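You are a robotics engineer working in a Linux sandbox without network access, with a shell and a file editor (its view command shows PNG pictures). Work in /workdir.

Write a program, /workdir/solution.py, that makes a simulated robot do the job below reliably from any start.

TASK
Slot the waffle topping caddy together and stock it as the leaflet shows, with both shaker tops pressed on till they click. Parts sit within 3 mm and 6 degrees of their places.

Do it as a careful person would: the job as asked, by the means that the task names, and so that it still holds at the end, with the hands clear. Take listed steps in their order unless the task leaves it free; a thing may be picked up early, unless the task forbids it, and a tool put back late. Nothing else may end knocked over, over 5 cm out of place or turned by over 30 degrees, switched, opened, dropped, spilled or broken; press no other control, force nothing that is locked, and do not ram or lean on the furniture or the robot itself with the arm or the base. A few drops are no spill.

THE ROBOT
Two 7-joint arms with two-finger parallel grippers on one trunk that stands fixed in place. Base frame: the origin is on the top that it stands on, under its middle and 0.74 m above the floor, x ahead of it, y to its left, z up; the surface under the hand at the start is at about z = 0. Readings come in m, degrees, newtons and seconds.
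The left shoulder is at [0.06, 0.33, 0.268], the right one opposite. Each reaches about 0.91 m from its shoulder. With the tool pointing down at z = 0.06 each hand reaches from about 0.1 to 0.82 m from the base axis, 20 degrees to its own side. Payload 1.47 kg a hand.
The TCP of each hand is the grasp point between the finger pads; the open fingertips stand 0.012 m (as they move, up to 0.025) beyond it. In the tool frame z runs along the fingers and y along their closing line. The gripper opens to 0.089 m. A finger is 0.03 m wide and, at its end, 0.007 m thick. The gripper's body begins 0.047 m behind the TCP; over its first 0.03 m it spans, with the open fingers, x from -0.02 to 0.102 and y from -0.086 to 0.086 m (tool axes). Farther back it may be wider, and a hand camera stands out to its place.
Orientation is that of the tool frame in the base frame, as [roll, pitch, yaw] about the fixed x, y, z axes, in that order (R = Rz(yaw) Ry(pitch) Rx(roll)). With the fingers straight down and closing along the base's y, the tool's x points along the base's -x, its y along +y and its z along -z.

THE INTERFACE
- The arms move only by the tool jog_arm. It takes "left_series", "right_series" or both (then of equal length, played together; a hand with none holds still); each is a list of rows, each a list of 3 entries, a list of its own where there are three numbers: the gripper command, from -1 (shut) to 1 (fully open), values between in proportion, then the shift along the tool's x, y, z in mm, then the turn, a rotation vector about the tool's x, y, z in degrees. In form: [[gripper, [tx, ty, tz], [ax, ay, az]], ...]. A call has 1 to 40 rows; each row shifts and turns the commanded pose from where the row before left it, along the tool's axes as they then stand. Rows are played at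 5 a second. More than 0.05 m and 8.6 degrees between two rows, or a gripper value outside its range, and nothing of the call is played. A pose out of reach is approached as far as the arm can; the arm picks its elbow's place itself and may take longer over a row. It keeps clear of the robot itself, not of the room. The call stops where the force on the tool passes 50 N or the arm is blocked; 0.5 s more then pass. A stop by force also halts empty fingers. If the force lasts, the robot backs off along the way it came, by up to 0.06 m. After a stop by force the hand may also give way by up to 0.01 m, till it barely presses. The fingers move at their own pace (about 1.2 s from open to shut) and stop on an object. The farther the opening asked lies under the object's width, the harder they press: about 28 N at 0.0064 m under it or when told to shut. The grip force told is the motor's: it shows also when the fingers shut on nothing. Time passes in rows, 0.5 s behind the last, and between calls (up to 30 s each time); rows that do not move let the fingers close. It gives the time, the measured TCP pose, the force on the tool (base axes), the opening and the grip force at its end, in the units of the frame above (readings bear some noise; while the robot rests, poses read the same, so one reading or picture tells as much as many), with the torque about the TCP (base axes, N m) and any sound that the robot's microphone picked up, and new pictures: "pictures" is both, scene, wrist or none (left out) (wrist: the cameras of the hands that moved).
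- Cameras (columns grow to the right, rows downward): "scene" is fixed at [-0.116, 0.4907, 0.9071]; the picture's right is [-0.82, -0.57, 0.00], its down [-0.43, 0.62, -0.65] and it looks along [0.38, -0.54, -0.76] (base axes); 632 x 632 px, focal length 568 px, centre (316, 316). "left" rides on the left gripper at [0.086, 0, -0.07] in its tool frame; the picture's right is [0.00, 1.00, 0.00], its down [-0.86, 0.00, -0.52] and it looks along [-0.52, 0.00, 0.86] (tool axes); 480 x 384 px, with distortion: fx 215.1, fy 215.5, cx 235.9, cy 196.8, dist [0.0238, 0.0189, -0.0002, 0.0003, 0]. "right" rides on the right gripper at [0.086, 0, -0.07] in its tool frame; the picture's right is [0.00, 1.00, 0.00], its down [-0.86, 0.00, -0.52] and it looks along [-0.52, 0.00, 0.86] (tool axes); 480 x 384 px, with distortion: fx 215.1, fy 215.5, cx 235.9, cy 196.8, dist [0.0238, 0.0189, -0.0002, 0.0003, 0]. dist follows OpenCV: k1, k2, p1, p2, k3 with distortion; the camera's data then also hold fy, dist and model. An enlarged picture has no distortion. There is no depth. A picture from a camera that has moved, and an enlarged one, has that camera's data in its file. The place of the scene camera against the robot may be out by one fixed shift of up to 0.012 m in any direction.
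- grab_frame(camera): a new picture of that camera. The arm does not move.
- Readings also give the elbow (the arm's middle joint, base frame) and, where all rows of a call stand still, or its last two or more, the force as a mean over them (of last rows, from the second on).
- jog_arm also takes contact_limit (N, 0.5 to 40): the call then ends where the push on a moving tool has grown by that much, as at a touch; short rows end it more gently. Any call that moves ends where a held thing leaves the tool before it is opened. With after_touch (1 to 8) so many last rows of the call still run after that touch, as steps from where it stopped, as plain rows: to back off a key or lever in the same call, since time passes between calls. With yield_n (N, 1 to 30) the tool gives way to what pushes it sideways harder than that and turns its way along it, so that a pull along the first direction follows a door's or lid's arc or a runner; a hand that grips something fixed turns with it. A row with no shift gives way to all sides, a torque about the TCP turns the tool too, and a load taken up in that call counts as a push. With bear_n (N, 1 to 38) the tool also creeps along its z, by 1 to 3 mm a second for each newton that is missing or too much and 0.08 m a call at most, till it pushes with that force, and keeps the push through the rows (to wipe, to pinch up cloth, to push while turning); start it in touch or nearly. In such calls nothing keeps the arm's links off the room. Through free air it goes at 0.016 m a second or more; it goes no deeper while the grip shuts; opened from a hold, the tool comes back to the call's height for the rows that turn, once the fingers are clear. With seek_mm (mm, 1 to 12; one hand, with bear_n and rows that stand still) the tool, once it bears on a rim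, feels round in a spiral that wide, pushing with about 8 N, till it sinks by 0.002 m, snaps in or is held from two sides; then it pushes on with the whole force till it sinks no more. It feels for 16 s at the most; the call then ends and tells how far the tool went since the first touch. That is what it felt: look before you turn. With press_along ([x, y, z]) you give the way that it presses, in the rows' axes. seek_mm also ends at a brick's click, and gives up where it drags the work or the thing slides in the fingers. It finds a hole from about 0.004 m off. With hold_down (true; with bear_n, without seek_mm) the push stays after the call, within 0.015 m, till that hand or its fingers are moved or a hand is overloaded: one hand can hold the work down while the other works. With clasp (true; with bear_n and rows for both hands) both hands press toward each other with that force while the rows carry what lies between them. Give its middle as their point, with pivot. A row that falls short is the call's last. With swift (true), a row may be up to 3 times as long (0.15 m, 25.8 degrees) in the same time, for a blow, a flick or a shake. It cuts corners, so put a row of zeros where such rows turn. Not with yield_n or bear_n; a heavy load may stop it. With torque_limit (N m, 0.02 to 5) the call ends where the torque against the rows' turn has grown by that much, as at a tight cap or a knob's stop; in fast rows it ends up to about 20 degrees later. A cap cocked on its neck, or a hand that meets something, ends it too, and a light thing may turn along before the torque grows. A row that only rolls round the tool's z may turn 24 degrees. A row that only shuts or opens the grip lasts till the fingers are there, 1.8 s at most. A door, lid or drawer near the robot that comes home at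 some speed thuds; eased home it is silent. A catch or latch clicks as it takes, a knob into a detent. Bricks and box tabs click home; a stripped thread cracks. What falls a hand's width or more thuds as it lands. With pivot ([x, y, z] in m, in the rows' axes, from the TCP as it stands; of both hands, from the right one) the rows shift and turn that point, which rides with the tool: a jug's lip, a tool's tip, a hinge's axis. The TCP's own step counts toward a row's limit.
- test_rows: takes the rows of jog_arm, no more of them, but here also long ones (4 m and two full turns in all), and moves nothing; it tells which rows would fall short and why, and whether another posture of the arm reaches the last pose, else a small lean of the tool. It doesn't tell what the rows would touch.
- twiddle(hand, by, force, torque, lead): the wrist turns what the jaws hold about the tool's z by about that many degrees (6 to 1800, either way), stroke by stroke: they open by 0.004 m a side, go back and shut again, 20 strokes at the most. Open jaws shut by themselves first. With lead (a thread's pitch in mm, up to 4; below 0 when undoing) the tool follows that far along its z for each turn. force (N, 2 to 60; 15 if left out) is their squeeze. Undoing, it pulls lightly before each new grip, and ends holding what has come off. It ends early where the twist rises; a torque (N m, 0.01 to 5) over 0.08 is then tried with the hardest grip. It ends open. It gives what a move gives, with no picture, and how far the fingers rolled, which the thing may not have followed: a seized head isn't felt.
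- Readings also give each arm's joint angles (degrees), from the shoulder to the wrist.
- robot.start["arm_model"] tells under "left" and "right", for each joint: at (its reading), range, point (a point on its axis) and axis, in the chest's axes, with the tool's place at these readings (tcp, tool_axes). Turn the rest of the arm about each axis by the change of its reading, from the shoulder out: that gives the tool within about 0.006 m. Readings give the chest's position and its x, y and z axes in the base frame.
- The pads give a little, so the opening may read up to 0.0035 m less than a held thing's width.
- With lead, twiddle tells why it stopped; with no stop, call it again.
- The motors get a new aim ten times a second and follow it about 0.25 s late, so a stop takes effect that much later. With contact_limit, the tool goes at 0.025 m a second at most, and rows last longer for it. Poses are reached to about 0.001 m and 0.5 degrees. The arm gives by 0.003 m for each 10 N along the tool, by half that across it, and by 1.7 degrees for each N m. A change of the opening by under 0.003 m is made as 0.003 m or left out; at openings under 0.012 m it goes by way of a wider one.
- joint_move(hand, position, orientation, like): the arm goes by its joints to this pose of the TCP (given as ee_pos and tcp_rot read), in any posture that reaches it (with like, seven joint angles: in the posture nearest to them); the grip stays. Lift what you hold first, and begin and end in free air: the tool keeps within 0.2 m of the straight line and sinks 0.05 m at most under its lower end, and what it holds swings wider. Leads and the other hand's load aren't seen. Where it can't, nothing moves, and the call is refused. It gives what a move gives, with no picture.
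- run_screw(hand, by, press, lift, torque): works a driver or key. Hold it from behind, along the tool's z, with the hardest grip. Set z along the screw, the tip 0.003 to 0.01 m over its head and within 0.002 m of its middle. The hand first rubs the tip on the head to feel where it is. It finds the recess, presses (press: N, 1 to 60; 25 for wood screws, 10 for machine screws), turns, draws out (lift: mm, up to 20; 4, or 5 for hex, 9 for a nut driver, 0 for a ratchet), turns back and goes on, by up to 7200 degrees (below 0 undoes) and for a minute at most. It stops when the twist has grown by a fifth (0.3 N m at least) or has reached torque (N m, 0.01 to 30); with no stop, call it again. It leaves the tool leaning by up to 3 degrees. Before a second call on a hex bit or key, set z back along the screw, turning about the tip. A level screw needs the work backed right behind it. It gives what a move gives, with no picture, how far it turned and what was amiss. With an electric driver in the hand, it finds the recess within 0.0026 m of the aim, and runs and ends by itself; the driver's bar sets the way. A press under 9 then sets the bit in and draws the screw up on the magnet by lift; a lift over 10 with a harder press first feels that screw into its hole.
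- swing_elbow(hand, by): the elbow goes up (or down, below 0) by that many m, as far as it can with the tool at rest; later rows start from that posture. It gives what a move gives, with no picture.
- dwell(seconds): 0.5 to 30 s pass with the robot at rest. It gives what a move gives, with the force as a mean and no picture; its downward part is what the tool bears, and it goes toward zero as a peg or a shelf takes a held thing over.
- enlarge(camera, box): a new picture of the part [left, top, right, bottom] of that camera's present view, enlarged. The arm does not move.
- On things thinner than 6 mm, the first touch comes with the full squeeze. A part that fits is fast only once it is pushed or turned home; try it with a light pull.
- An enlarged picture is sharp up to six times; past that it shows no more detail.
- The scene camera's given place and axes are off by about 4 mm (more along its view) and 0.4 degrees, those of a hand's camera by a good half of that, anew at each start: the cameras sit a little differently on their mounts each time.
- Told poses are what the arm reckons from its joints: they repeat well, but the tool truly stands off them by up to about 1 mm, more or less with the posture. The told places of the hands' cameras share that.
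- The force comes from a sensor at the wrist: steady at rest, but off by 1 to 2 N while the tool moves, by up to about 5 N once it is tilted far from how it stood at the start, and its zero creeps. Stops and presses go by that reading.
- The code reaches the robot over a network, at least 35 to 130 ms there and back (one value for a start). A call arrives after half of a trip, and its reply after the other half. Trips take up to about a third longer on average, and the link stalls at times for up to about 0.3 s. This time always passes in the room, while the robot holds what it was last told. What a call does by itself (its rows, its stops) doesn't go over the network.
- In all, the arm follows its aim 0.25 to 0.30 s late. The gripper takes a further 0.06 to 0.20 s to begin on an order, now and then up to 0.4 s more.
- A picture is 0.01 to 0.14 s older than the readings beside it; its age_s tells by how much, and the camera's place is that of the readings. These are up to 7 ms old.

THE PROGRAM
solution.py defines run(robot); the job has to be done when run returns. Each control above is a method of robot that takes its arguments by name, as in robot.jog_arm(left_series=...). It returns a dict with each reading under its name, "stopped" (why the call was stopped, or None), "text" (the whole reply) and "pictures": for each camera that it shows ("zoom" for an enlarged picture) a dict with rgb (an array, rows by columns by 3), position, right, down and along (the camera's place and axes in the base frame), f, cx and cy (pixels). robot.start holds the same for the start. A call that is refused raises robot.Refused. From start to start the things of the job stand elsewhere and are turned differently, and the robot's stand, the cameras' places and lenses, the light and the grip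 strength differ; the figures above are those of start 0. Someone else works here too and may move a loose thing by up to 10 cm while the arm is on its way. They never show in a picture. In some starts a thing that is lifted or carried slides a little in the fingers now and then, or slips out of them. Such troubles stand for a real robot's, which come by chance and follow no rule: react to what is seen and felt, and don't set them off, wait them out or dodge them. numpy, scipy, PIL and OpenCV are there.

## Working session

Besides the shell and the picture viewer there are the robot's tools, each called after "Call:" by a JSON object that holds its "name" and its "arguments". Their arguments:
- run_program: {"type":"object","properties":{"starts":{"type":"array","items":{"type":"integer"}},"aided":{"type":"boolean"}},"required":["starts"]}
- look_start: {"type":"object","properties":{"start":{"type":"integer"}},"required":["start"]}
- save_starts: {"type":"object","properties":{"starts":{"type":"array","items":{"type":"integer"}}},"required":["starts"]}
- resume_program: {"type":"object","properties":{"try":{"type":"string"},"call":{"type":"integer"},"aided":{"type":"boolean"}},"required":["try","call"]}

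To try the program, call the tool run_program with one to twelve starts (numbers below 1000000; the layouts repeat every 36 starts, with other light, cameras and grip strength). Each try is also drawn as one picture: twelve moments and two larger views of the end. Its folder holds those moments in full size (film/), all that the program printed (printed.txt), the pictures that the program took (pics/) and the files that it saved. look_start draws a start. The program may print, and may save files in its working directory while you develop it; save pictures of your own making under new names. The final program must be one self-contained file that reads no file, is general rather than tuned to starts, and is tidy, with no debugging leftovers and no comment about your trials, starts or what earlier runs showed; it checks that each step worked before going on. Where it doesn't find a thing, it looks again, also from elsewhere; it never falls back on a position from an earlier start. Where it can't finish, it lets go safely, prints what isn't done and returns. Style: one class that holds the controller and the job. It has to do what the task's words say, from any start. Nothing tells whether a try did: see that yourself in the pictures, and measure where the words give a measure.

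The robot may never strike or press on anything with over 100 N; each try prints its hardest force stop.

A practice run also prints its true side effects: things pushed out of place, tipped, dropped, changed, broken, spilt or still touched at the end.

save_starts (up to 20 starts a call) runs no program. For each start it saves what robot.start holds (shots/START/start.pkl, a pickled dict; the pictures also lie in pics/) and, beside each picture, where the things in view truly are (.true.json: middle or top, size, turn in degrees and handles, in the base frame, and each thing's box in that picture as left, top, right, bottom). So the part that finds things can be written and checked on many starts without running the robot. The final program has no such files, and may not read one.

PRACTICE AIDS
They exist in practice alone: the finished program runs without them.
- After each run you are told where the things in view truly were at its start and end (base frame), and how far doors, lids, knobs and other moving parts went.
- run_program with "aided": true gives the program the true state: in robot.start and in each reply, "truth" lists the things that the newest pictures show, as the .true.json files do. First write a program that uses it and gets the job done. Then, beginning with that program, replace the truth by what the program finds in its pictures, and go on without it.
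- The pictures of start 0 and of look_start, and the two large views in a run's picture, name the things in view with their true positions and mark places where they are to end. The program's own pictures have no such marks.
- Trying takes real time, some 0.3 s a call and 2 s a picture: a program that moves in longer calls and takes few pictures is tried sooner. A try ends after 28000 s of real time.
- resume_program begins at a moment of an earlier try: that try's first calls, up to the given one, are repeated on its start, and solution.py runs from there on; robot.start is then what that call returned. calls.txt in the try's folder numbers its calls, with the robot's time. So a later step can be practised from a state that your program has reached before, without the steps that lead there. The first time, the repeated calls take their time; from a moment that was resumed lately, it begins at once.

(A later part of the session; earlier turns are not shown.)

```bash
cd /workdir && ls && ls src dev && wc -l src/*.py && cat dev/build.py && cat src/00_head.py
```

```text
dev
pics
runs
shots
solution.py
src
start0
tmp
dev:
awk.py
build.py
cal.py
col.py
cont.py
data.py
db.py
drops.py
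ed.py
hand.py
lay.py
layouts.pkl
mkl.py
mont.py
off.py
rect.py
ring.py
rv.py
sil.py
sm.py
sv.py
t1.py
t10.py
t11.py
t12.py
t13.py
t14.py
t2.py
t3.py
t4.py
t5.py
t6.py
t7.py
t8.py
t9.py
tile.py
v1.py
v2.py
x1.py
x2.py
x3.py
x4.py
x5.py
x6.py
x7.py
x_aid.py
x_lay.py
x_lays.py
x_parts.py
x_rec.py

src:
00_head.py
10_motion.py
20_plan.py
30_see.py
40_find.py
50_job.py
  257 src/00_head.py
  134 src/10_motion.py
  219 src/20_plan.py
  327 src/30_see.py
  238 src/40_find.py
  326 src/50_job.py
 1501 total
"""usage: build.py [extra dev files...]  -> solution.py"""
import sys, glob
src = ''.join(open(f).read() for f in sorted(glob.glob('/workdir/src/*.py')))
for f in sys.argv[1:]:
    src += '\n\n' + open('/workdir/dev/' + f).read()
compile(src, 'solution.py', 'exec')
open('/workdir/solution.py', 'w').write(src)
print(src.count('\n'), 'lines')
"""Slots the waffle topping caddy together and stocks it as its leaflet shows.

Lengths are in mm, angles in degrees and poses are 4x4 matrices in the robot's base frame.
A thing's own frame lies in the middle of its foot, with x along its length and z up.
"""
from contextlib import suppress
from functools import lru_cache
from types import SimpleNamespace

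import cv2
import numpy as np
from scipy.optimize import least_squares
from scipy.sparse import csr_matrix
from scipy.sparse.csgraph import dijkstra
from scipy.spatial.transform import Rotation

HANDS = ("left", "right")
MIRROR = {"left": -1, "right": 1}
FULL_GAP = 89.0
FLIGHT_HEIGHT = 400.0

# Room that a thing takes up, as upright prisms: x, y, half length, half width, rounding, height.
PRISMS = {
    "base": [(0, 62.5, 102.5, 4, 0, 48), (0, -62.5, 102.5, 4, 0, 48), (98.5, 0, 4, 66, 0, 48), (-98.5, 0, 4, 66, 0, 48)],
    "rest": [(0, 0, 80, 77, 0, 21)],
    "divider": [(0, 0, 62, 3, 0, 46)],
    "board": [(0, 0, 98, 4, 0, 58), (0, 0, 84, 4, 0, 72), (0, 0, 70, 4, 0, 86), (0, 0, 56, 4, 0, 134)],
    "sign": [(0, 0, 40, 8.5, 0, 44)],
    "bottle": [(0, 0, 0, 0, 24, 92), (0, 0, 0, 0, 16, 111), (0, 0, 0, 0, 6, 130)],
    "jar": [(0, 0, 0, 0, 24, 72), (0, 0, 0, 0, 22, 87)],
    "shaker": [(0, 0, 0, 0, 24, 74), (0, 0, 0, 0, 19, 86)],
    "top": [(0, 0, 0, 0, 23.3, 17)],
    "capped": [(0, 0, 0, 0, 24, 92)],
    "leaflet": [(0, 7.4 * i, 215, 102 - 7.4 * i, 0, 26.5 * (i + 1)) for i in range(10)],
    "post": [(-33, 0, 102, 30, 0, 80), (10, 0, 0, 0, 48, 80)],
    "arm": [(0, 0, 0, 0, 63, 15), (0, 0, 0, 0, 48, 150)],
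}
# How a thing is held: its width, the opening on the way to it, the fingertips' height over its foot.
GRIPS = {
    "divider": (6, 20, 30), "board": (8, 32, 113), "sign": (17, 41, 22),
    "bottle": (48, 68, 67), "jar": (48, 68, 53), "shaker": (48, 68, 56), "capped": (48, 68, 56), "top": (46.6, 66, 3),
}
# How far over its seat the foot of a part is when it can first touch the caddy.
ENTRY = {"divider": 40, "board": 46, "sign": 14, "bottle": 46, "jar": 46, "shaker": 46, "capped": 46, "top": 11}
ROUND = ("bottle", "jar", "shaker", "capped", "top")
# Where the foot of a part is tried, one after the other, when it doesn't go in.
TAPS = [(0, 0), (0, 0), (0.8, 0), (-0.8, 0), (0, 0.7), (0, -0.7), (0.8, 0.8), (-0.8, -0.8), (0.8, -0.8), (-0.8, 0.8),
        (1.6, 0), (-1.6, 0), (0, 1.4), (0, -1.4)]
# The survey of the table: bearing and distance from the shoulder, and the tool's lean.
SURVEY = {
    "left": [(20, 360, -14), (-15, 450, -20), (-45, 360, -14), (-75, 300, -5)],
    "right": [(78, 300, -5), (50, 360, -14), (30, 450, -20), (0, 330, -8), (-15, 450, -20), (-50, 450, -20), (-90, 360, -14), (-140, 330, -8)],
}

# Hue, its tolerance and the least and most saturation of each colour, in log chroma.
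COLOURS = {
    "brown": (-35, 17, 0.33, 9), "wood": (-58, 22, 0.17, 0.58), "green": (-145, 35, 0.18, 9), "blue": (101, 25, 0.25, 9),
    "pink": (20, 13, 0.3, 9), "red": (0, 10, 0.6, 9), "orange": (-55, 11, 0.6, 9),
}
# Half outlines: of the plates, after their thickness, as x and z, and of the round things as radius and z.
PLATES = {
    "base": (133.7, [(102.85, 0), (102.85, 48)]),
    "divider": (6.0, [(62, 0), (62, 46), (4.7, 46), (4.7, 23)]),
    "board": (8.0, [(28.8, 0), (28.8, 23), (36.2, 23), (36.2, 0), (98, 0), (98, 48), (56, 90), (56, 128), (50, 134),
                    (0, 134), (0, 115), (39, 115), (39, 93)]),
    "sign": (17.0, [(40, 0), (40, 44)]),
}
PROFILES = {
    "shaker": [(24, 0), (24, 74), (18.8, 74), (18.8, 84), (17.8, 86)],
    "capped": [(24, 0), (24, 74), (23.3, 75), (23.3, 88.5), (20.5, 92)],
    "jar": [(24, 0), (24, 71), (22, 73), (22, 85), (20.7, 87)],
    "bottle": [(24, 0), (24, 86), (15.8, 98), (15.8, 111)],
    "top": [(19.4, 14), (19.4, 0), (23.3, 0), (23.3, 13.5), (20.5, 17)],
}
# The heights between which a round thing is white.
WHITE_BANDS = {"bottle": [(55, 79), (97, 130)], "jar": [(46, 66)], "shaker": [(48, 68)], "capped": [(48, 68)]}
HOLE_RING = 9.1
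# The share of its edges or holes that has to be found for a thing to count as seen.
GOOD_FIT = {"base": 0.5, "divider": 0.5, "board": 0.42, "sign": 0.3, "bottle": 0.3, "jar": 0.3, "shaker": 0.3, "capped": 0.55, "top": 0.55}
# Level layers by which things are found from afar, given as their prisms are.
PATTERNS = {
    "base": PRISMS["base"] + [(0, 0, 95, 59, 0, 8)],
    "board": [(0, 0, 96, 4, 0, 48), (0, 0, 56, 4, 0, 92), (0, 0, 52, 4, 0, 133)],
    "divider": [(0, 0, 62, 3, 0, 26), (0, 0, 62, 3, 0, 46)],
    "sign": [(0, 0, 40, 8.5, 0, 4), (0, 0, 40, 8.5, 0, 42)],
    "bottle": [(0, 0, 0, 0, 24, 5), (0, 0, 0, 0, 24, 85), (0, 0, 0, 0, 15, 110)],
    "jar": [(0, 0, 0, 0, 24, 5), (0, 0, 0, 0, 22, 85)],
    "shaker": [(0, 0, 0, 0, 24, 5), (0, 0, 0, 0, 19, 84)],
    "top": [(0, 0, 0, 0, 22, 12)],
    "leaflet": [(0, 0, 210, 96.5, 0, 0)],
}
MAP_STEP, WAY_STEP = 4.0, 10.0
WORK_AREA = ((-150, -1000), (820, 720))

# The caddy in the frame of its base, whose y points from the labelled front to the back.
FLOOR, RIM, REST_FLOOR = 8.0, 48.0, 5.0
INNER_X, INNER_Y = 94.8, 58.8
GROOVE_X, CELL_X, CELL_Y = 32.5, 65.0, 31.3
TOP_SEAT, SIGN_SEAT = 75.0, 120.0
# The stock, the back row first: kind, colour, column and row. A row's middle goes in while there is room beside it.
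STOCK = {
    "blueberry jar": ("jar", "blue", 0, 1), "strawberry bottle": ("bottle", "red", -1, 1), "caramel bottle": ("bottle", "orange", 1, 1),
    "sprinkles jar": ("jar", "pink", 0, -1), "sugar shaker": ("shaker", "white", -1, -1), "cinnamon shaker": ("shaker", "brown", 1, -1),
}
TOPS = {"first shaker top": "sugar shaker", "second shaker top": "cinnamon shaker"}
DIVIDERS = {"first divider": -1, "second divider": 1}
STEPS = [*DIVIDERS, "board", *STOCK, *TOPS, "sign"]


def frame(x=0.0, y=0.0, z=0.0, yaw=0.0):
    """The upright pose at a place."""
    pose = turn(0, 0, yaw)
    pose[:3, 3] = x, y, z
    return pose


def turn(*vector):
    """The pose that only turns, by a rotation vector."""
    pose = np.eye(4)
    pose[:3, :3] = Rotation.from_rotvec(vector, degrees=True).as_matrix()
    return pose


def pointing_down(lean):
    """The tool's attitude with its x ahead and its body leaning towards its camera."""
    return turn(180, 0, 0) @ turn(0, -lean, 0)


def shifted(pose, x=0.0, y=0.0, z=0.0):
    """The pose moved along the base's axes."""
    return frame(x, y, z) @ pose


def at_height(pose, z):
    return shifted(pose, z=z - pose[2, 3])


def carried(pose, points):
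    """Points of a frame, given in the frame that its pose is given in."""
    return np.asarray(points, float) @ pose[:3, :3].T + pose[:3, 3]


def rotation_vector(pose):
    return Rotation.from_matrix(pose[:3, :3]).as_rotvec(degrees=True)


def bearing(vector):
    return np.degrees(np.arctan2(vector[1], vector[0]))


def wrapped(angle, period=360):
    return (angle + period / 2) % period - period / 2


def box_points(x, y, z, spacing):
    """A lattice that fills a box, given by its ranges."""
    axes = [np.linspace(a, b, int(abs(b - a) / spacing) + 2) for a, b in (x, y, z)]
    return np.stack(np.meshgrid(*axes), -1).reshape(-1, 3)


def map_places(shape, area):
    """The points of the table for which the cells of a map stand."""
    return np.dstack([*np.indices(shape)[::-1] * MAP_STEP + np.reshape(area[0], (2, 1, 1)), np.zeros(shape)])


def tip_reach(gap):
    """How far the fingertips stand beyond the TCP: they swing on links."""
    return 12 + np.sqrt(55 ** 2 - (gap / 2 - 9) ** 2) - 42


def ramp(value, zero, one):
    return np.clip((value - zero) / (one - zero), 0, 1)


def nudge(change):
    """The pose for a small shift and turn, given as six numbers."""
    return frame(*change[:3]) @ turn(*change[3:])


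def apart(one, other):
    """The level distance between two poses."""
    return norm(one[:2, 3] - other[:2, 3])


def slant(pose):
    """The angle between a pose's z and straight up."""
    return np.degrees(np.arccos(np.clip(pose[2, 2], -1, 1)))


def tilt_of(pose):
    """What is left of a tool pose without its place and the bearing of its x."""
    return turn(*rotation_vector(frame(yaw=-bearing(pose[:, 0])) @ pose))


def tilt_between(start, end, part):
    return tilt_of(start) @ turn(*part * rotation_vector(inverse(tilt_of(start)) @ tilt_of(end)))


def cheapest_path(costs, start, end):
    """The cells along the cheapest path through a stack of cost maps, whose last map adjoins the first."""
    costs[:, [0, -1]] = costs[:, :, [0, -1]] = 1e6
    index = np.arange(costs.size).reshape(costs.shape)
    steps = [(1, 0, 0), (0, 1, 0), (0, 0, 1), (0, 1, 1), (0, 1, -1)]
    weights = np.ravel([(costs + np.roll(costs, step, (0, 1, 2))) * norm(np.multiply(step, (3, 1, 1))) for step in steps])
    links = np.tile(index.ravel(), len(steps)), np.ravel([np.roll(index, step, (0, 1, 2)) for step in steps])
    first, last = np.ravel_multi_index(np.transpose([start, end]), costs.shape, mode="wrap")
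    _, onward = dijkstra(csr_matrix((weights, links)), directed=False, indices=last, return_predecessors=True)
    path = [first]
    while path[-1] != last:
        path.append(onward[path[-1]])
    return np.transpose(np.unravel_index(path, costs.shape))


def subdivided(way, stride):
    """The poses of a way with more between them, so that no step is longer than stride or turns by over a fifth of it."""
    poses = way[:1]
    for one, other in zip(way, way[1:]):
        shift, spin = other[:3, 3] - one[:3, 3], rotation_vector(inverse(one) @ other)
        count = int(max(norm(shift), 5 * norm(spin)) / stride) + 1
        poses += [shifted(one, *shift * part / count) @ turn(*spin * part / count) for part in range(1, count + 1)]
    return poses


def height_of(kind):
    return PRISMS[kind][-1][-1]


inverse = np.linalg.inv
norm = np.linalg.norm


class CaddyJob:
    """Controls both arms and does the job with them."""

    def __init__(self, robot):
        self.robot = robot
        self.reading = robot.start
        chest = np.array(robot.start["chest position"])
        self.shoulder = {hand: 1000 * (chest + robot.start["arm_model"][hand]["point"][0]) for hand in HANDS}
        self.aim = {hand: self.tool(hand) for hand in HANDS}
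        self.opening = {hand: FULL_GAP for hand in HANDS}
        self.load = {hand: None for hand in HANDS}
        self.mount = {hand: inverse(self.tool(hand)) @ self.camera_pose(robot.start["pictures"][hand]) for hand in HANDS}
        self.mount_error = {hand: np.eye(4) for hand in HANDS}
        self.table_colour = {}
        self.calibrated = []
        self.hand = HANDS[0]
        self.bare_table = None
        self.rest_play = 40.0
        self.things = {}
        self.add("post", "post", frame())
        for hand in HANDS:
            self.add(hand + " arm", "arm", frame(*self.shoulder[hand][:2]), "white")

    def add(self, name, kind, pose, colour=None):
        self.things[name] = SimpleNamespace(name=name, kind=kind, pose=pose, colour=colour, placed=False, lost=False, tried=[])
        return self.things[name]
```

```bash
cd /workdir && cat src/10_motion.py src/20_plan.py
```

```text
    # ------------------------------------------------------------------ moving

    def tool(self, hand):
        """The pose of the TCP as last read."""
        pose = frame(*1000 * np.array(self.reading[hand + "_ee_pos"]))
        pose[:3, :3] = Rotation.from_euler("xyz", self.reading[hand + "_tcp_rot"], degrees=True).as_matrix()
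        return pose

    def gap(self, hand):
        return 1000 * self.reading[hand + "_finger_gap"]

    def rows(self, hand, way, stride):
        """Rows that lead from the hand's aim through the poses of a way, none longer than stride."""
        grip = float(np.clip(2 * self.opening[hand] / FULL_GAP - 1, -1, 1))
        poses = subdivided([self.aim[hand], *way], stride)
        steps = [inverse(one) @ other for one, other in zip(poses, poses[1:])]
        return [[grip, step[:3, 3].tolist(), rotation_vector(step).tolist()] for step in steps]

    def move(self, hand, way, stride=40.0, **options):
        """Moves through the poses of a way and tells whether the move ran to its end."""
        before = self.tool(hand)
        rows = self.rows(hand, way, stride)
        for first in range(0, len(rows), 40):
            self.reading = self.robot.jog_arm(**{hand + "_series": rows[first:first + 40]}, pictures="none", **options)
            if self.reading["stopped"]:
                break
        # Rows add to the pose last commanded, which isn't told: it is reckoned, and drawn towards the readings.
        error = inverse(way[-1]) @ self.tool(hand)
        shift, spin = error[:3, 3], rotation_vector(error)
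        if self.reading["stopped"] or norm(shift) > 2.5 or norm(spin) > 1.2:
            self.aim[hand] = self.tool(hand)
        else:
            self.aim[hand] = way[-1] @ frame(*shift / 3) @ turn(*spin / 3)
        thing = self.load[hand]
        if thing:
            thing.pose = self.tool(hand) @ inverse(before) @ thing.pose
            if "left the tool" in (self.reading["stopped"] or "") or self.gap(hand) < GRIPS[thing.kind][0] - 4.5:
                thing.lost, self.load[hand] = True, None
                raise RuntimeError(f"the {thing.name} slipped out of the {hand} hand")
        return not self.reading["stopped"]

    def go(self, hand, way, stride=40.0):
        """Moves through free air and makes sure of the arrival."""
        for _ in range(3):
            if not self.move(hand, way + way[-1:], stride):
                raise RuntimeError(f"the {hand} arm was stopped ({self.reading['stopped']})")
            way = way[-1:]
            error = inverse(way[0]) @ self.tool(hand)
            if norm(error[:3, 3]) < 2 and norm(rotation_vector(error)) < 0.8:
                return
        if norm(error[:3, 3]) > 8:
            raise RuntimeError(f"the {hand} arm fell short")

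    def settle(self, hand, pose, point, tolerance=0.3):
        """Brings a point of the tool frame exactly over its place, always from the same side as the joints stick."""
        aim = pose
        for _ in range(5):
            self.go(hand, [shifted(aim, 2.5, 2.5, 6), shifted(aim, z=4), aim], 8)
            error = inverse(self.tool(hand)) @ pose
            miss = carried(pose, point) - carried(self.tool(hand), point)
            spin = rotation_vector(error)
            if norm(miss[:2]) < tolerance and abs(spin[2]) < tolerance:
                return
            aim = shifted(self.aim[hand], *miss) @ frame(*point) @ turn(*spin) @ frame(*-point)

    def lower(self, hand, depth, stride, limit):
        """Goes straight down until it touches with that force, and tells whether it met nothing."""
        return self.move(hand, [shifted(self.aim[hand], z=-depth)], stride, contact_limit=limit)

    def lift(self, hand, height, stride=10.0):
        self.go(hand, [shifted(self.aim[hand], z=height)], stride)

    def set_fingers(self, hand, opening):
        self.opening[hand] = opening
        self.move(hand, [self.aim[hand]])

    def reaches(self, hand, way):
        """Whether the arm can follow a way from where it stands."""
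        try:
            reply = self.robot.test_rows(**{hand + "_series": self.rows(hand, way[:-1:len(way) // 36 + 1] + way[-1:], 1000)})
        except self.robot.Refused:
            return False
        return "every row is in reach" in reply["text"]

    def polar(self, hand, pose):
        """Bearing and distance of a tool pose from the shoulder, and the tool's yaw against that bearing."""
        offset = pose[:2, 3] - self.shoulder[hand][:2]
        return bearing(offset), norm(offset), wrapped(bearing(pose[:, 0]) - bearing(offset))

    def around_shoulder(self, hand, azimuth, radius, height, twist=0.0):
        x, y, _ = self.shoulder[hand]
        return frame(x, y, height, azimuth) @ frame(radius, 0, 0, twist)

    def arc(self, hand, start, end):
        """A way between two poses that swings round the shoulder and keeps the wrist within its range."""
        first, last = (np.r_[self.polar(hand, pose), pose[2, 3]] for pose in (start, end))
        count = int(np.max(np.abs(last - first) / (15, 150, 45, 300))) + 1
        way = []
        for part in np.arange(1, count) / count:
            azimuth, radius, twist, height = first + part * (last - first)
            way.append(self.around_shoulder(hand, azimuth, radius, height, twist) @ tilt_between(start, end, part))
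        return way + [end]

    def fly(self, hand, pose):
        """Takes a hand to a pose high over the table, an empty one with the elbow up over the line to it."""
        if self.aim[hand][2, 3] < FLIGHT_HEIGHT - 80:
            rise = self.eased(at_height(self.aim[hand], max(self.aim[hand][2, 3], 230)))
            self.move(hand, [at_height(self.aim[hand], rise[2, 3]), rise, at_height(rise, FLIGHT_HEIGHT - 40)])
        azimuth, _, twist = self.polar(hand, pose)
        like = [MIRROR[hand] * azimuth, -20, 0, 115, 0, 75, -MIRROR[hand] * np.clip(twist, -170, 170)]
        angles = Rotation.from_matrix(pose[:3, :3]).as_euler("xyz", degrees=True)
        if not self.load[hand]:
            with suppress(self.robot.Refused):
                self.reading = self.robot.joint_move(hand=hand, position=(pose[:3, 3] / 1000).tolist(),
                                                     orientation=angles.tolist(), like=[float(a) for a in like])
                self.aim[hand] = self.tool(hand)
                return not self.reading["stopped"]
        way = self.arc(hand, self.aim[hand], pose) + [pose]
        return self.reaches(hand, way) and self.move(hand, way)

    def park(self, hand):
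        """Swings an arm out to its own side, away from the work."""
        pose = self.around_shoulder(hand, -115 * MIRROR[hand], 450, 420) @ pointing_down(0)
        if apart(pose, self.tool(hand)) > 20:
            self.fly(hand, pose)

    def use(self, hand):
        """Makes room for an arm."""
        self.park(HANDS[1 - HANDS.index(hand)])
        self.hand = hand

    def wait(self, seconds):
        self.reading = self.robot.dwell(seconds=seconds)

    # ---------------------------------------------------------------- planning

    @staticmethod
    def gripper_parts(gap):
        """Points that fill the fingers, their knuckles and the gripper's housing, in the tool frame."""
        tip, inner, elbow = tip_reach(gap), gap / 2, 53 + 0.39 * gap
        finger = np.vstack([box_points((-15, 15), (inner, inner + 7), (tip - 38, tip), 9),
                            box_points((-8.5, 8.5), (inner + 7, inner + 13), (tip - 38, tip - 9), 9)])
        knuckle = np.vstack([box_points((-7, 7), (50, elbow), (-52, -41), 9),
                             *(np.linspace((x, inner + 13, tip - 38), (x, elbow, -41), 7) for x in (-8, 8))])
        return [finger, knuckle, finger * (1, -1, 1), knuckle * (1, -1, 1), box_points((-20, 28), (-50, 50), (-77, -46), 16)]

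    def hand_points(self, gap):
        """Points that fill the gripper, its camera and the wrist, in the tool frame."""
        rim = np.radians(np.arange(0, 360, 20))
        wrist = [np.c_[45 * np.cos(rim), 45 * np.sin(rim), np.full(len(rim), z)] for z in range(-80, -260, -25)]
        return np.vstack([*self.gripper_parts(gap), box_points((28, 102), (-25, 25), (-95, -50), 16), *wrist])

    @staticmethod
    @lru_cache
    def body_points(kind):
        """Points over the underside of a thing and the tops of its prisms, in its own frame."""
        layers = []
        for _, _, length, width, rounding, height in [(*PRISMS[kind][0][:5], 0), *PRISMS[kind]]:
            points = box_points((-length - rounding, length + rounding), (-width - rounding, width + rounding), (0, 0), 14)
            layers.append(points / (np.maximum(norm(points, axis=1, keepdims=True) / rounding, 1) if rounding else 1) + (0, 0, height))
        return np.vstack(layers)

    def prisms(self, without=(), near=None):
        """The prisms of the things that stand about: x, y, cos, sin, half length, half width, rounding, top."""
        table = []
        for thing in self.things.values():
            if thing.name not in without and not thing.lost and (near is None or norm(thing.pose[:2, 3] - near[0][:2]) < near[1]):
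                pose, shapes = thing.pose, PRISMS[thing.kind]
                if slant(pose) > 10:
                    points = carried(pose, self.body_points(thing.kind))
                    middle, size, yaw = cv2.minAreaRect(points[:, :2].astype(np.float32))
                    pose, shapes = frame(*middle, 0, yaw), [(0, 0, size[0] / 2, size[1] / 2, 0, points[:, 2].max())]
                yaw = np.radians(bearing(pose[:, 0]))
                for x, y, length, width, rounding, height in shapes:
                    x, y, top = carried(pose, (x, y, height))
                    table.append((x, y, np.cos(yaw), np.sin(yaw), length, width, rounding, top))
        return np.reshape(table, (-1, 8))

    @staticmethod
    def separation(points, prisms):
        """For each point and prism, how far the point lies beside the prism and how far above it."""
        x, y, cos, sin, length, width, rounding, top = prisms.T
        dx, dy = points[:, :1] - x, points[:, 1:2] - y
        along, across = np.abs(cos * dx + sin * dy) - length, np.abs(cos * dy - sin * dx) - width
        beside = np.hypot(np.maximum(along, 0), np.maximum(across, 0)) + np.minimum(np.maximum(along, across), 0)
        return beside - rounding, points[:, 2:] - top

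    def relief(self, spots, prisms, far, near):
        """The height of the prisms at spots of the table, which fades between two distances from them."""
        beside, above = self.separation(spots, prisms)
        return np.max(-above * ramp(beside, far, near), 1, initial=0)

    def clearance(self, points, prisms):
        beside, above = self.separation(points, prisms)
        return np.min(np.maximum(beside, above))

    def columns(self):
        """The upright parts of the robot, each with the distance that a hand has to keep from its axis."""
        return [(self.shoulder[hand][:2], 80) for hand in HANDS] + [(np.zeros(2), 45)]

    def column_room(self, points):
        return np.min([norm(points[:, :2] - axis, axis=1) - margin for axis, margin in self.columns()], 0)

    def table_room(self, points):
        """How far points lie from the table's edges and from things that have no part in the job."""
        cells = np.rint((points[:, :2] - WORK_AREA[0]) / MAP_STEP).astype(int)
        columns, rows = np.clip(cells, 0, np.array(self.bare_table.shape[::-1]) - 1).T
        return self.bare_table[rows, columns]

    def eased(self, pose):
        """A tool pose moved out from the robot's columns to the nearest place where the hand can turn freely."""
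        shifts = np.mgrid[0:201:10, -200:201:10].reshape(2, -1).T
        free = self.column_room(pose[:2, 3] + shifts) > 140
        return shifted(pose, *shifts[np.argmin(norm(shifts, axis=1) + 1000 * ~free)])

    def heights_needed(self, poses, points, prisms, margin):
        """How high each of some tool poses has to be for points of the tool frame to pass over the table and all prisms."""
        heights = []
        for pose in poses:
            swept = carried(at_height(pose, 0), points)
            beside, above = self.separation(swept, prisms)
            heights.append(margin - np.min(above[beside < margin], initial=swept[:, 2].min()))
        return np.array(heights)

    def route(self, hand, start, end, points, prisms):
        """A way from one pose to another that rises as far as points of the tool frame need to pass over all prisms."""
        def across(first, last):
            if apart(first, last) < 40 and norm(rotation_vector(inverse(first) @ last)) < 10:
                return [first, last]
            return [first, self.eased(first), *self.arc(hand, self.eased(first), self.eased(last)), last]

        level = across(at_height(start, 0), at_height(end, 0))
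        safe = self.heights_needed(subdivided(level, 20), points, prisms, 18 if len(level) > 2 else 2).max()
        return across(*(at_height(pose, max(safe, pose[2, 3])) for pose in (start, end))) + [end]

    def harm_map(self, hand, end, places, yaws):
        """For each yaw of the tool and each place, the harm that it would do if the load fell there."""
        thing, spots, shape = self.load[hand], places.reshape(-1, 3), places.shape[:2]
        prisms = self.prisms((thing.name,))
        relief = self.relief(spots, prisms, 26, 6) + 1000 * (self.column_room(spots) < 15) + 120 * (self.table_room(spots) == 0)
        room = np.minimum(self.separation(spots, prisms)[0].min(1), self.table_room(spots) - 30)
        offset = (spots - self.shoulder[hand])[:, :2]
        harm = (1 if thing.kind in ROUND else 8) + 12 * ramp(room, 60, 24) + 20 * ramp(np.abs(norm(offset, axis=1) - 440), 250, 320)
        harms = []
        for yaw in yaws:
            swept = self.envelope(hand) @ (frame(yaw=yaw) @ tilt_of(end))[:3, :3].T
            swept = swept[np.argsort(swept[:, 2])]
            cells, lowest = np.unique(np.rint(swept[:, :2] / WAY_STEP).astype(int), axis=0, return_index=True)
            fall = np.max([np.roll(relief.reshape(shape), -cell, (0, 1)) - z for cell, z in zip(cells, swept[lowest, 2] - swept[0, 2])], 0)
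            harms.append(fall / 8 + (harm + 300 * ramp(np.abs(wrapped(yaw - bearing(offset.T))), 150, 175)).reshape(shape))
        return np.array(harms)

    def low_way(self, hand, end):
        """A way that keeps a load low and over bare table, where a fall does least harm."""
        start = self.aim[hand]
        ends = np.array([(bearing(pose[:, 0]) % 360, *pose[:2, 3]) for pose in (start, end)])
        low, high, step = np.r_[0, ends.min(0)[1:] - 260], ends.max(0) + 260, (15, WAY_STEP, WAY_STEP)
        places = np.moveaxis(np.mgrid[low[1]:high[1]:WAY_STEP, low[2]:high[2]:WAY_STEP, 0:1], 0, -1)[:, :, 0]
        cells = cheapest_path(self.harm_map(hand, end, places, range(0, 360, 15)), *np.rint((ends - low) / step).astype(int))
        track = np.vstack([ends[0], ends[0], low + cells[1:-1] * step, ends[1], ends[1]])
        track[:, 0] = np.unwrap(track[:, 0], period=360)
        for _ in range(4):
            track[1:-1] = (track[:-2] + 2 * track[1:-1] + track[2:]) / 4
        poses = [frame(x, y, 0, yaw) @ tilt_between(start, end, index / (len(track) - 1)) for index, (yaw, x, y) in enumerate(track)]
        needed = self.heights_needed(poses, self.envelope(hand), self.prisms((self.load[hand].name,)), 12)
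        steps = np.abs(np.arange(len(poses)) - np.arange(len(poses))[:, None])
        way = [at_height(pose, z) for pose, z in zip(poses, np.max(needed - 16 * np.maximum(steps - 2, 0), 1))]
        return [way[0], *way[:-1:2], way[-1], end]

    def carry(self, hand, pose):
        """Takes a load to a pose."""
        way = apart(pose, self.aim[hand]) > 40 and self.low_way(hand, pose)
        self.go(hand, way if way and self.reaches(hand, way) else self.way_to(hand, pose), 35)

    def envelope(self, hand, grasp=None, kind=None):
        """The points of a hand and of what it holds, in the tool frame."""
        if grasp is None and self.load[hand]:
            grasp, kind = inverse(self.load[hand].pose) @ self.tool(hand), self.load[hand].kind
        if grasp is None:
            return self.hand_points(self.opening[hand])
        return np.vstack([self.hand_points(GRIPS[kind][0]), carried(inverse(grasp), self.body_points(kind))])

    def way_to(self, hand, pose):
        held = (self.load[hand].name,) if self.load[hand] else ()
        return self.route(hand, self.aim[hand], pose, self.envelope(hand), self.prisms(held))

    def strain(self, hand, pose):
        """A cost for how near a tool pose lies to the limits of the arm."""
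        wrist = carried(pose, (0, 0, -247)) - self.shoulder[hand]
        stretch = np.hypot(norm(wrist[:2]) - 76, wrist[2])
        _, radius, twist = self.polar(hand, pose)
        camera = norm(carried(pose, (102, 0, -70))[:2] - self.shoulder[hand][:2])
        if not 100 < stretch < 655 or camera < 85:
            return np.inf
        excess = [(170 - stretch) / 20, (stretch - 560) / 30, (abs(twist) - 125) / 25, (170 - camera) / 40]
        return np.sum(np.maximum(excess, 0) ** 2) + abs(twist) / 400 + radius / 1000

    @staticmethod
    def grasp(kind, lean):
        """The tool's pose in the frame of the thing that it holds."""
        width, _, tips = GRIPS[kind]
        corner = 15 * abs(np.sin(np.radians(lean)))
        return frame(z=tips + corner * (0.8 if kind in ROUND else 0.0)) @ pointing_down(lean) @ frame(z=-tip_reach(width))

    def in_caddy(self, pose):
        return np.all(np.abs(carried(inverse(self.things["base"].pose), pose[:3, 3])[:2]) < (100, 64))

    def opening_for(self, thing):
        width, opening, _ = GRIPS[thing.kind]
        if self.crowded_by_board(thing) is not None:
            return width + 9
        return width + 6 if thing.kind in ROUND and self.in_caddy(thing.pose) else opening

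    def options(self, thing, goals, hands):
        """Ways to take a thing and to set it at one of its goals, the best first."""
        beside_board = ("board",) if self.crowded_by_board(thing) is not None else ()
        prisms = self.prisms(without=(thing.name, *beside_board))
        open_hand, shut_hand = self.hand_points(self.opening_for(thing)), self.hand_points(GRIPS[thing.kind][0] + 5)
        spins = range(0, 360, 15) if thing.kind in ROUND else (0, 180)

        def crowding(points, least):
            room = min(self.clearance(points, prisms), points[:, 2].min() + 1)
            free = self.column_room(points).min()
            return 40 / (room - least + 1) + 20 / (free + 5) if room > least and free > 0 else np.inf

        found = []
        for lean in (0, 10, 20, 30, -10, -20):
            grasp = self.grasp(thing.kind, lean)
            tight = [crowding(carried(goal @ grasp, shut_hand), -1) for goal in goals]
            for spin in spins:
                pick = thing.pose @ frame(yaw=spin) @ grasp
                cost = crowding(carried(pick, open_hand), -3 if self.in_caddy(thing.pose) else 1) + abs(lean) / 6
                for hand in hands:
                    for goal, crowded in zip(goals, tight):
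                        total = cost + crowded / 4 + self.strain(hand, pick) + self.strain(hand, goal @ grasp) + 0.4 * (hand != self.hand)
                        total += thing.tried.count((hand, lean)) ** 2
                        if np.isfinite(total):
                            found.append(SimpleNamespace(cost=total, hand=hand, spin=spin, lean=lean, grasp=grasp, goal=goal))
        return sorted(found, key=lambda option: option.cost)

    def free_spots(self, thing, count):
        """Places on the bare table near the caddy where a thing can be set down with room round it."""
        rows, columns = np.nonzero(self.bare_table[::5, ::5] > PRISMS[thing.kind][0][2] + 45)
        spots = np.c_[np.c_[columns, rows] * 5 * MAP_STEP + WORK_AREA[0], 0 * rows]
        room = self.separation(spots, self.prisms((thing.name,)))[0].min(1) - PRISMS[thing.kind][0][2]
        from_base = norm(spots - self.things["base"].pose[:3, 3], axis=1)
        cost = from_base + 5 * np.maximum(100 - room, 0) + 3 * np.maximum(190 - self.column_room(spots), 0)
        chosen = []
        for index in np.argsort(cost):
            if room[index] > 45 and from_base[index] > 150 and len(chosen) < count and all(norm(spots[index] - other) > 120 for other in chosen):
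                chosen.append(spots[index])
        return [frame(*spot, yaw) for spot in chosen for yaw in range(0, 360, 45)]
```

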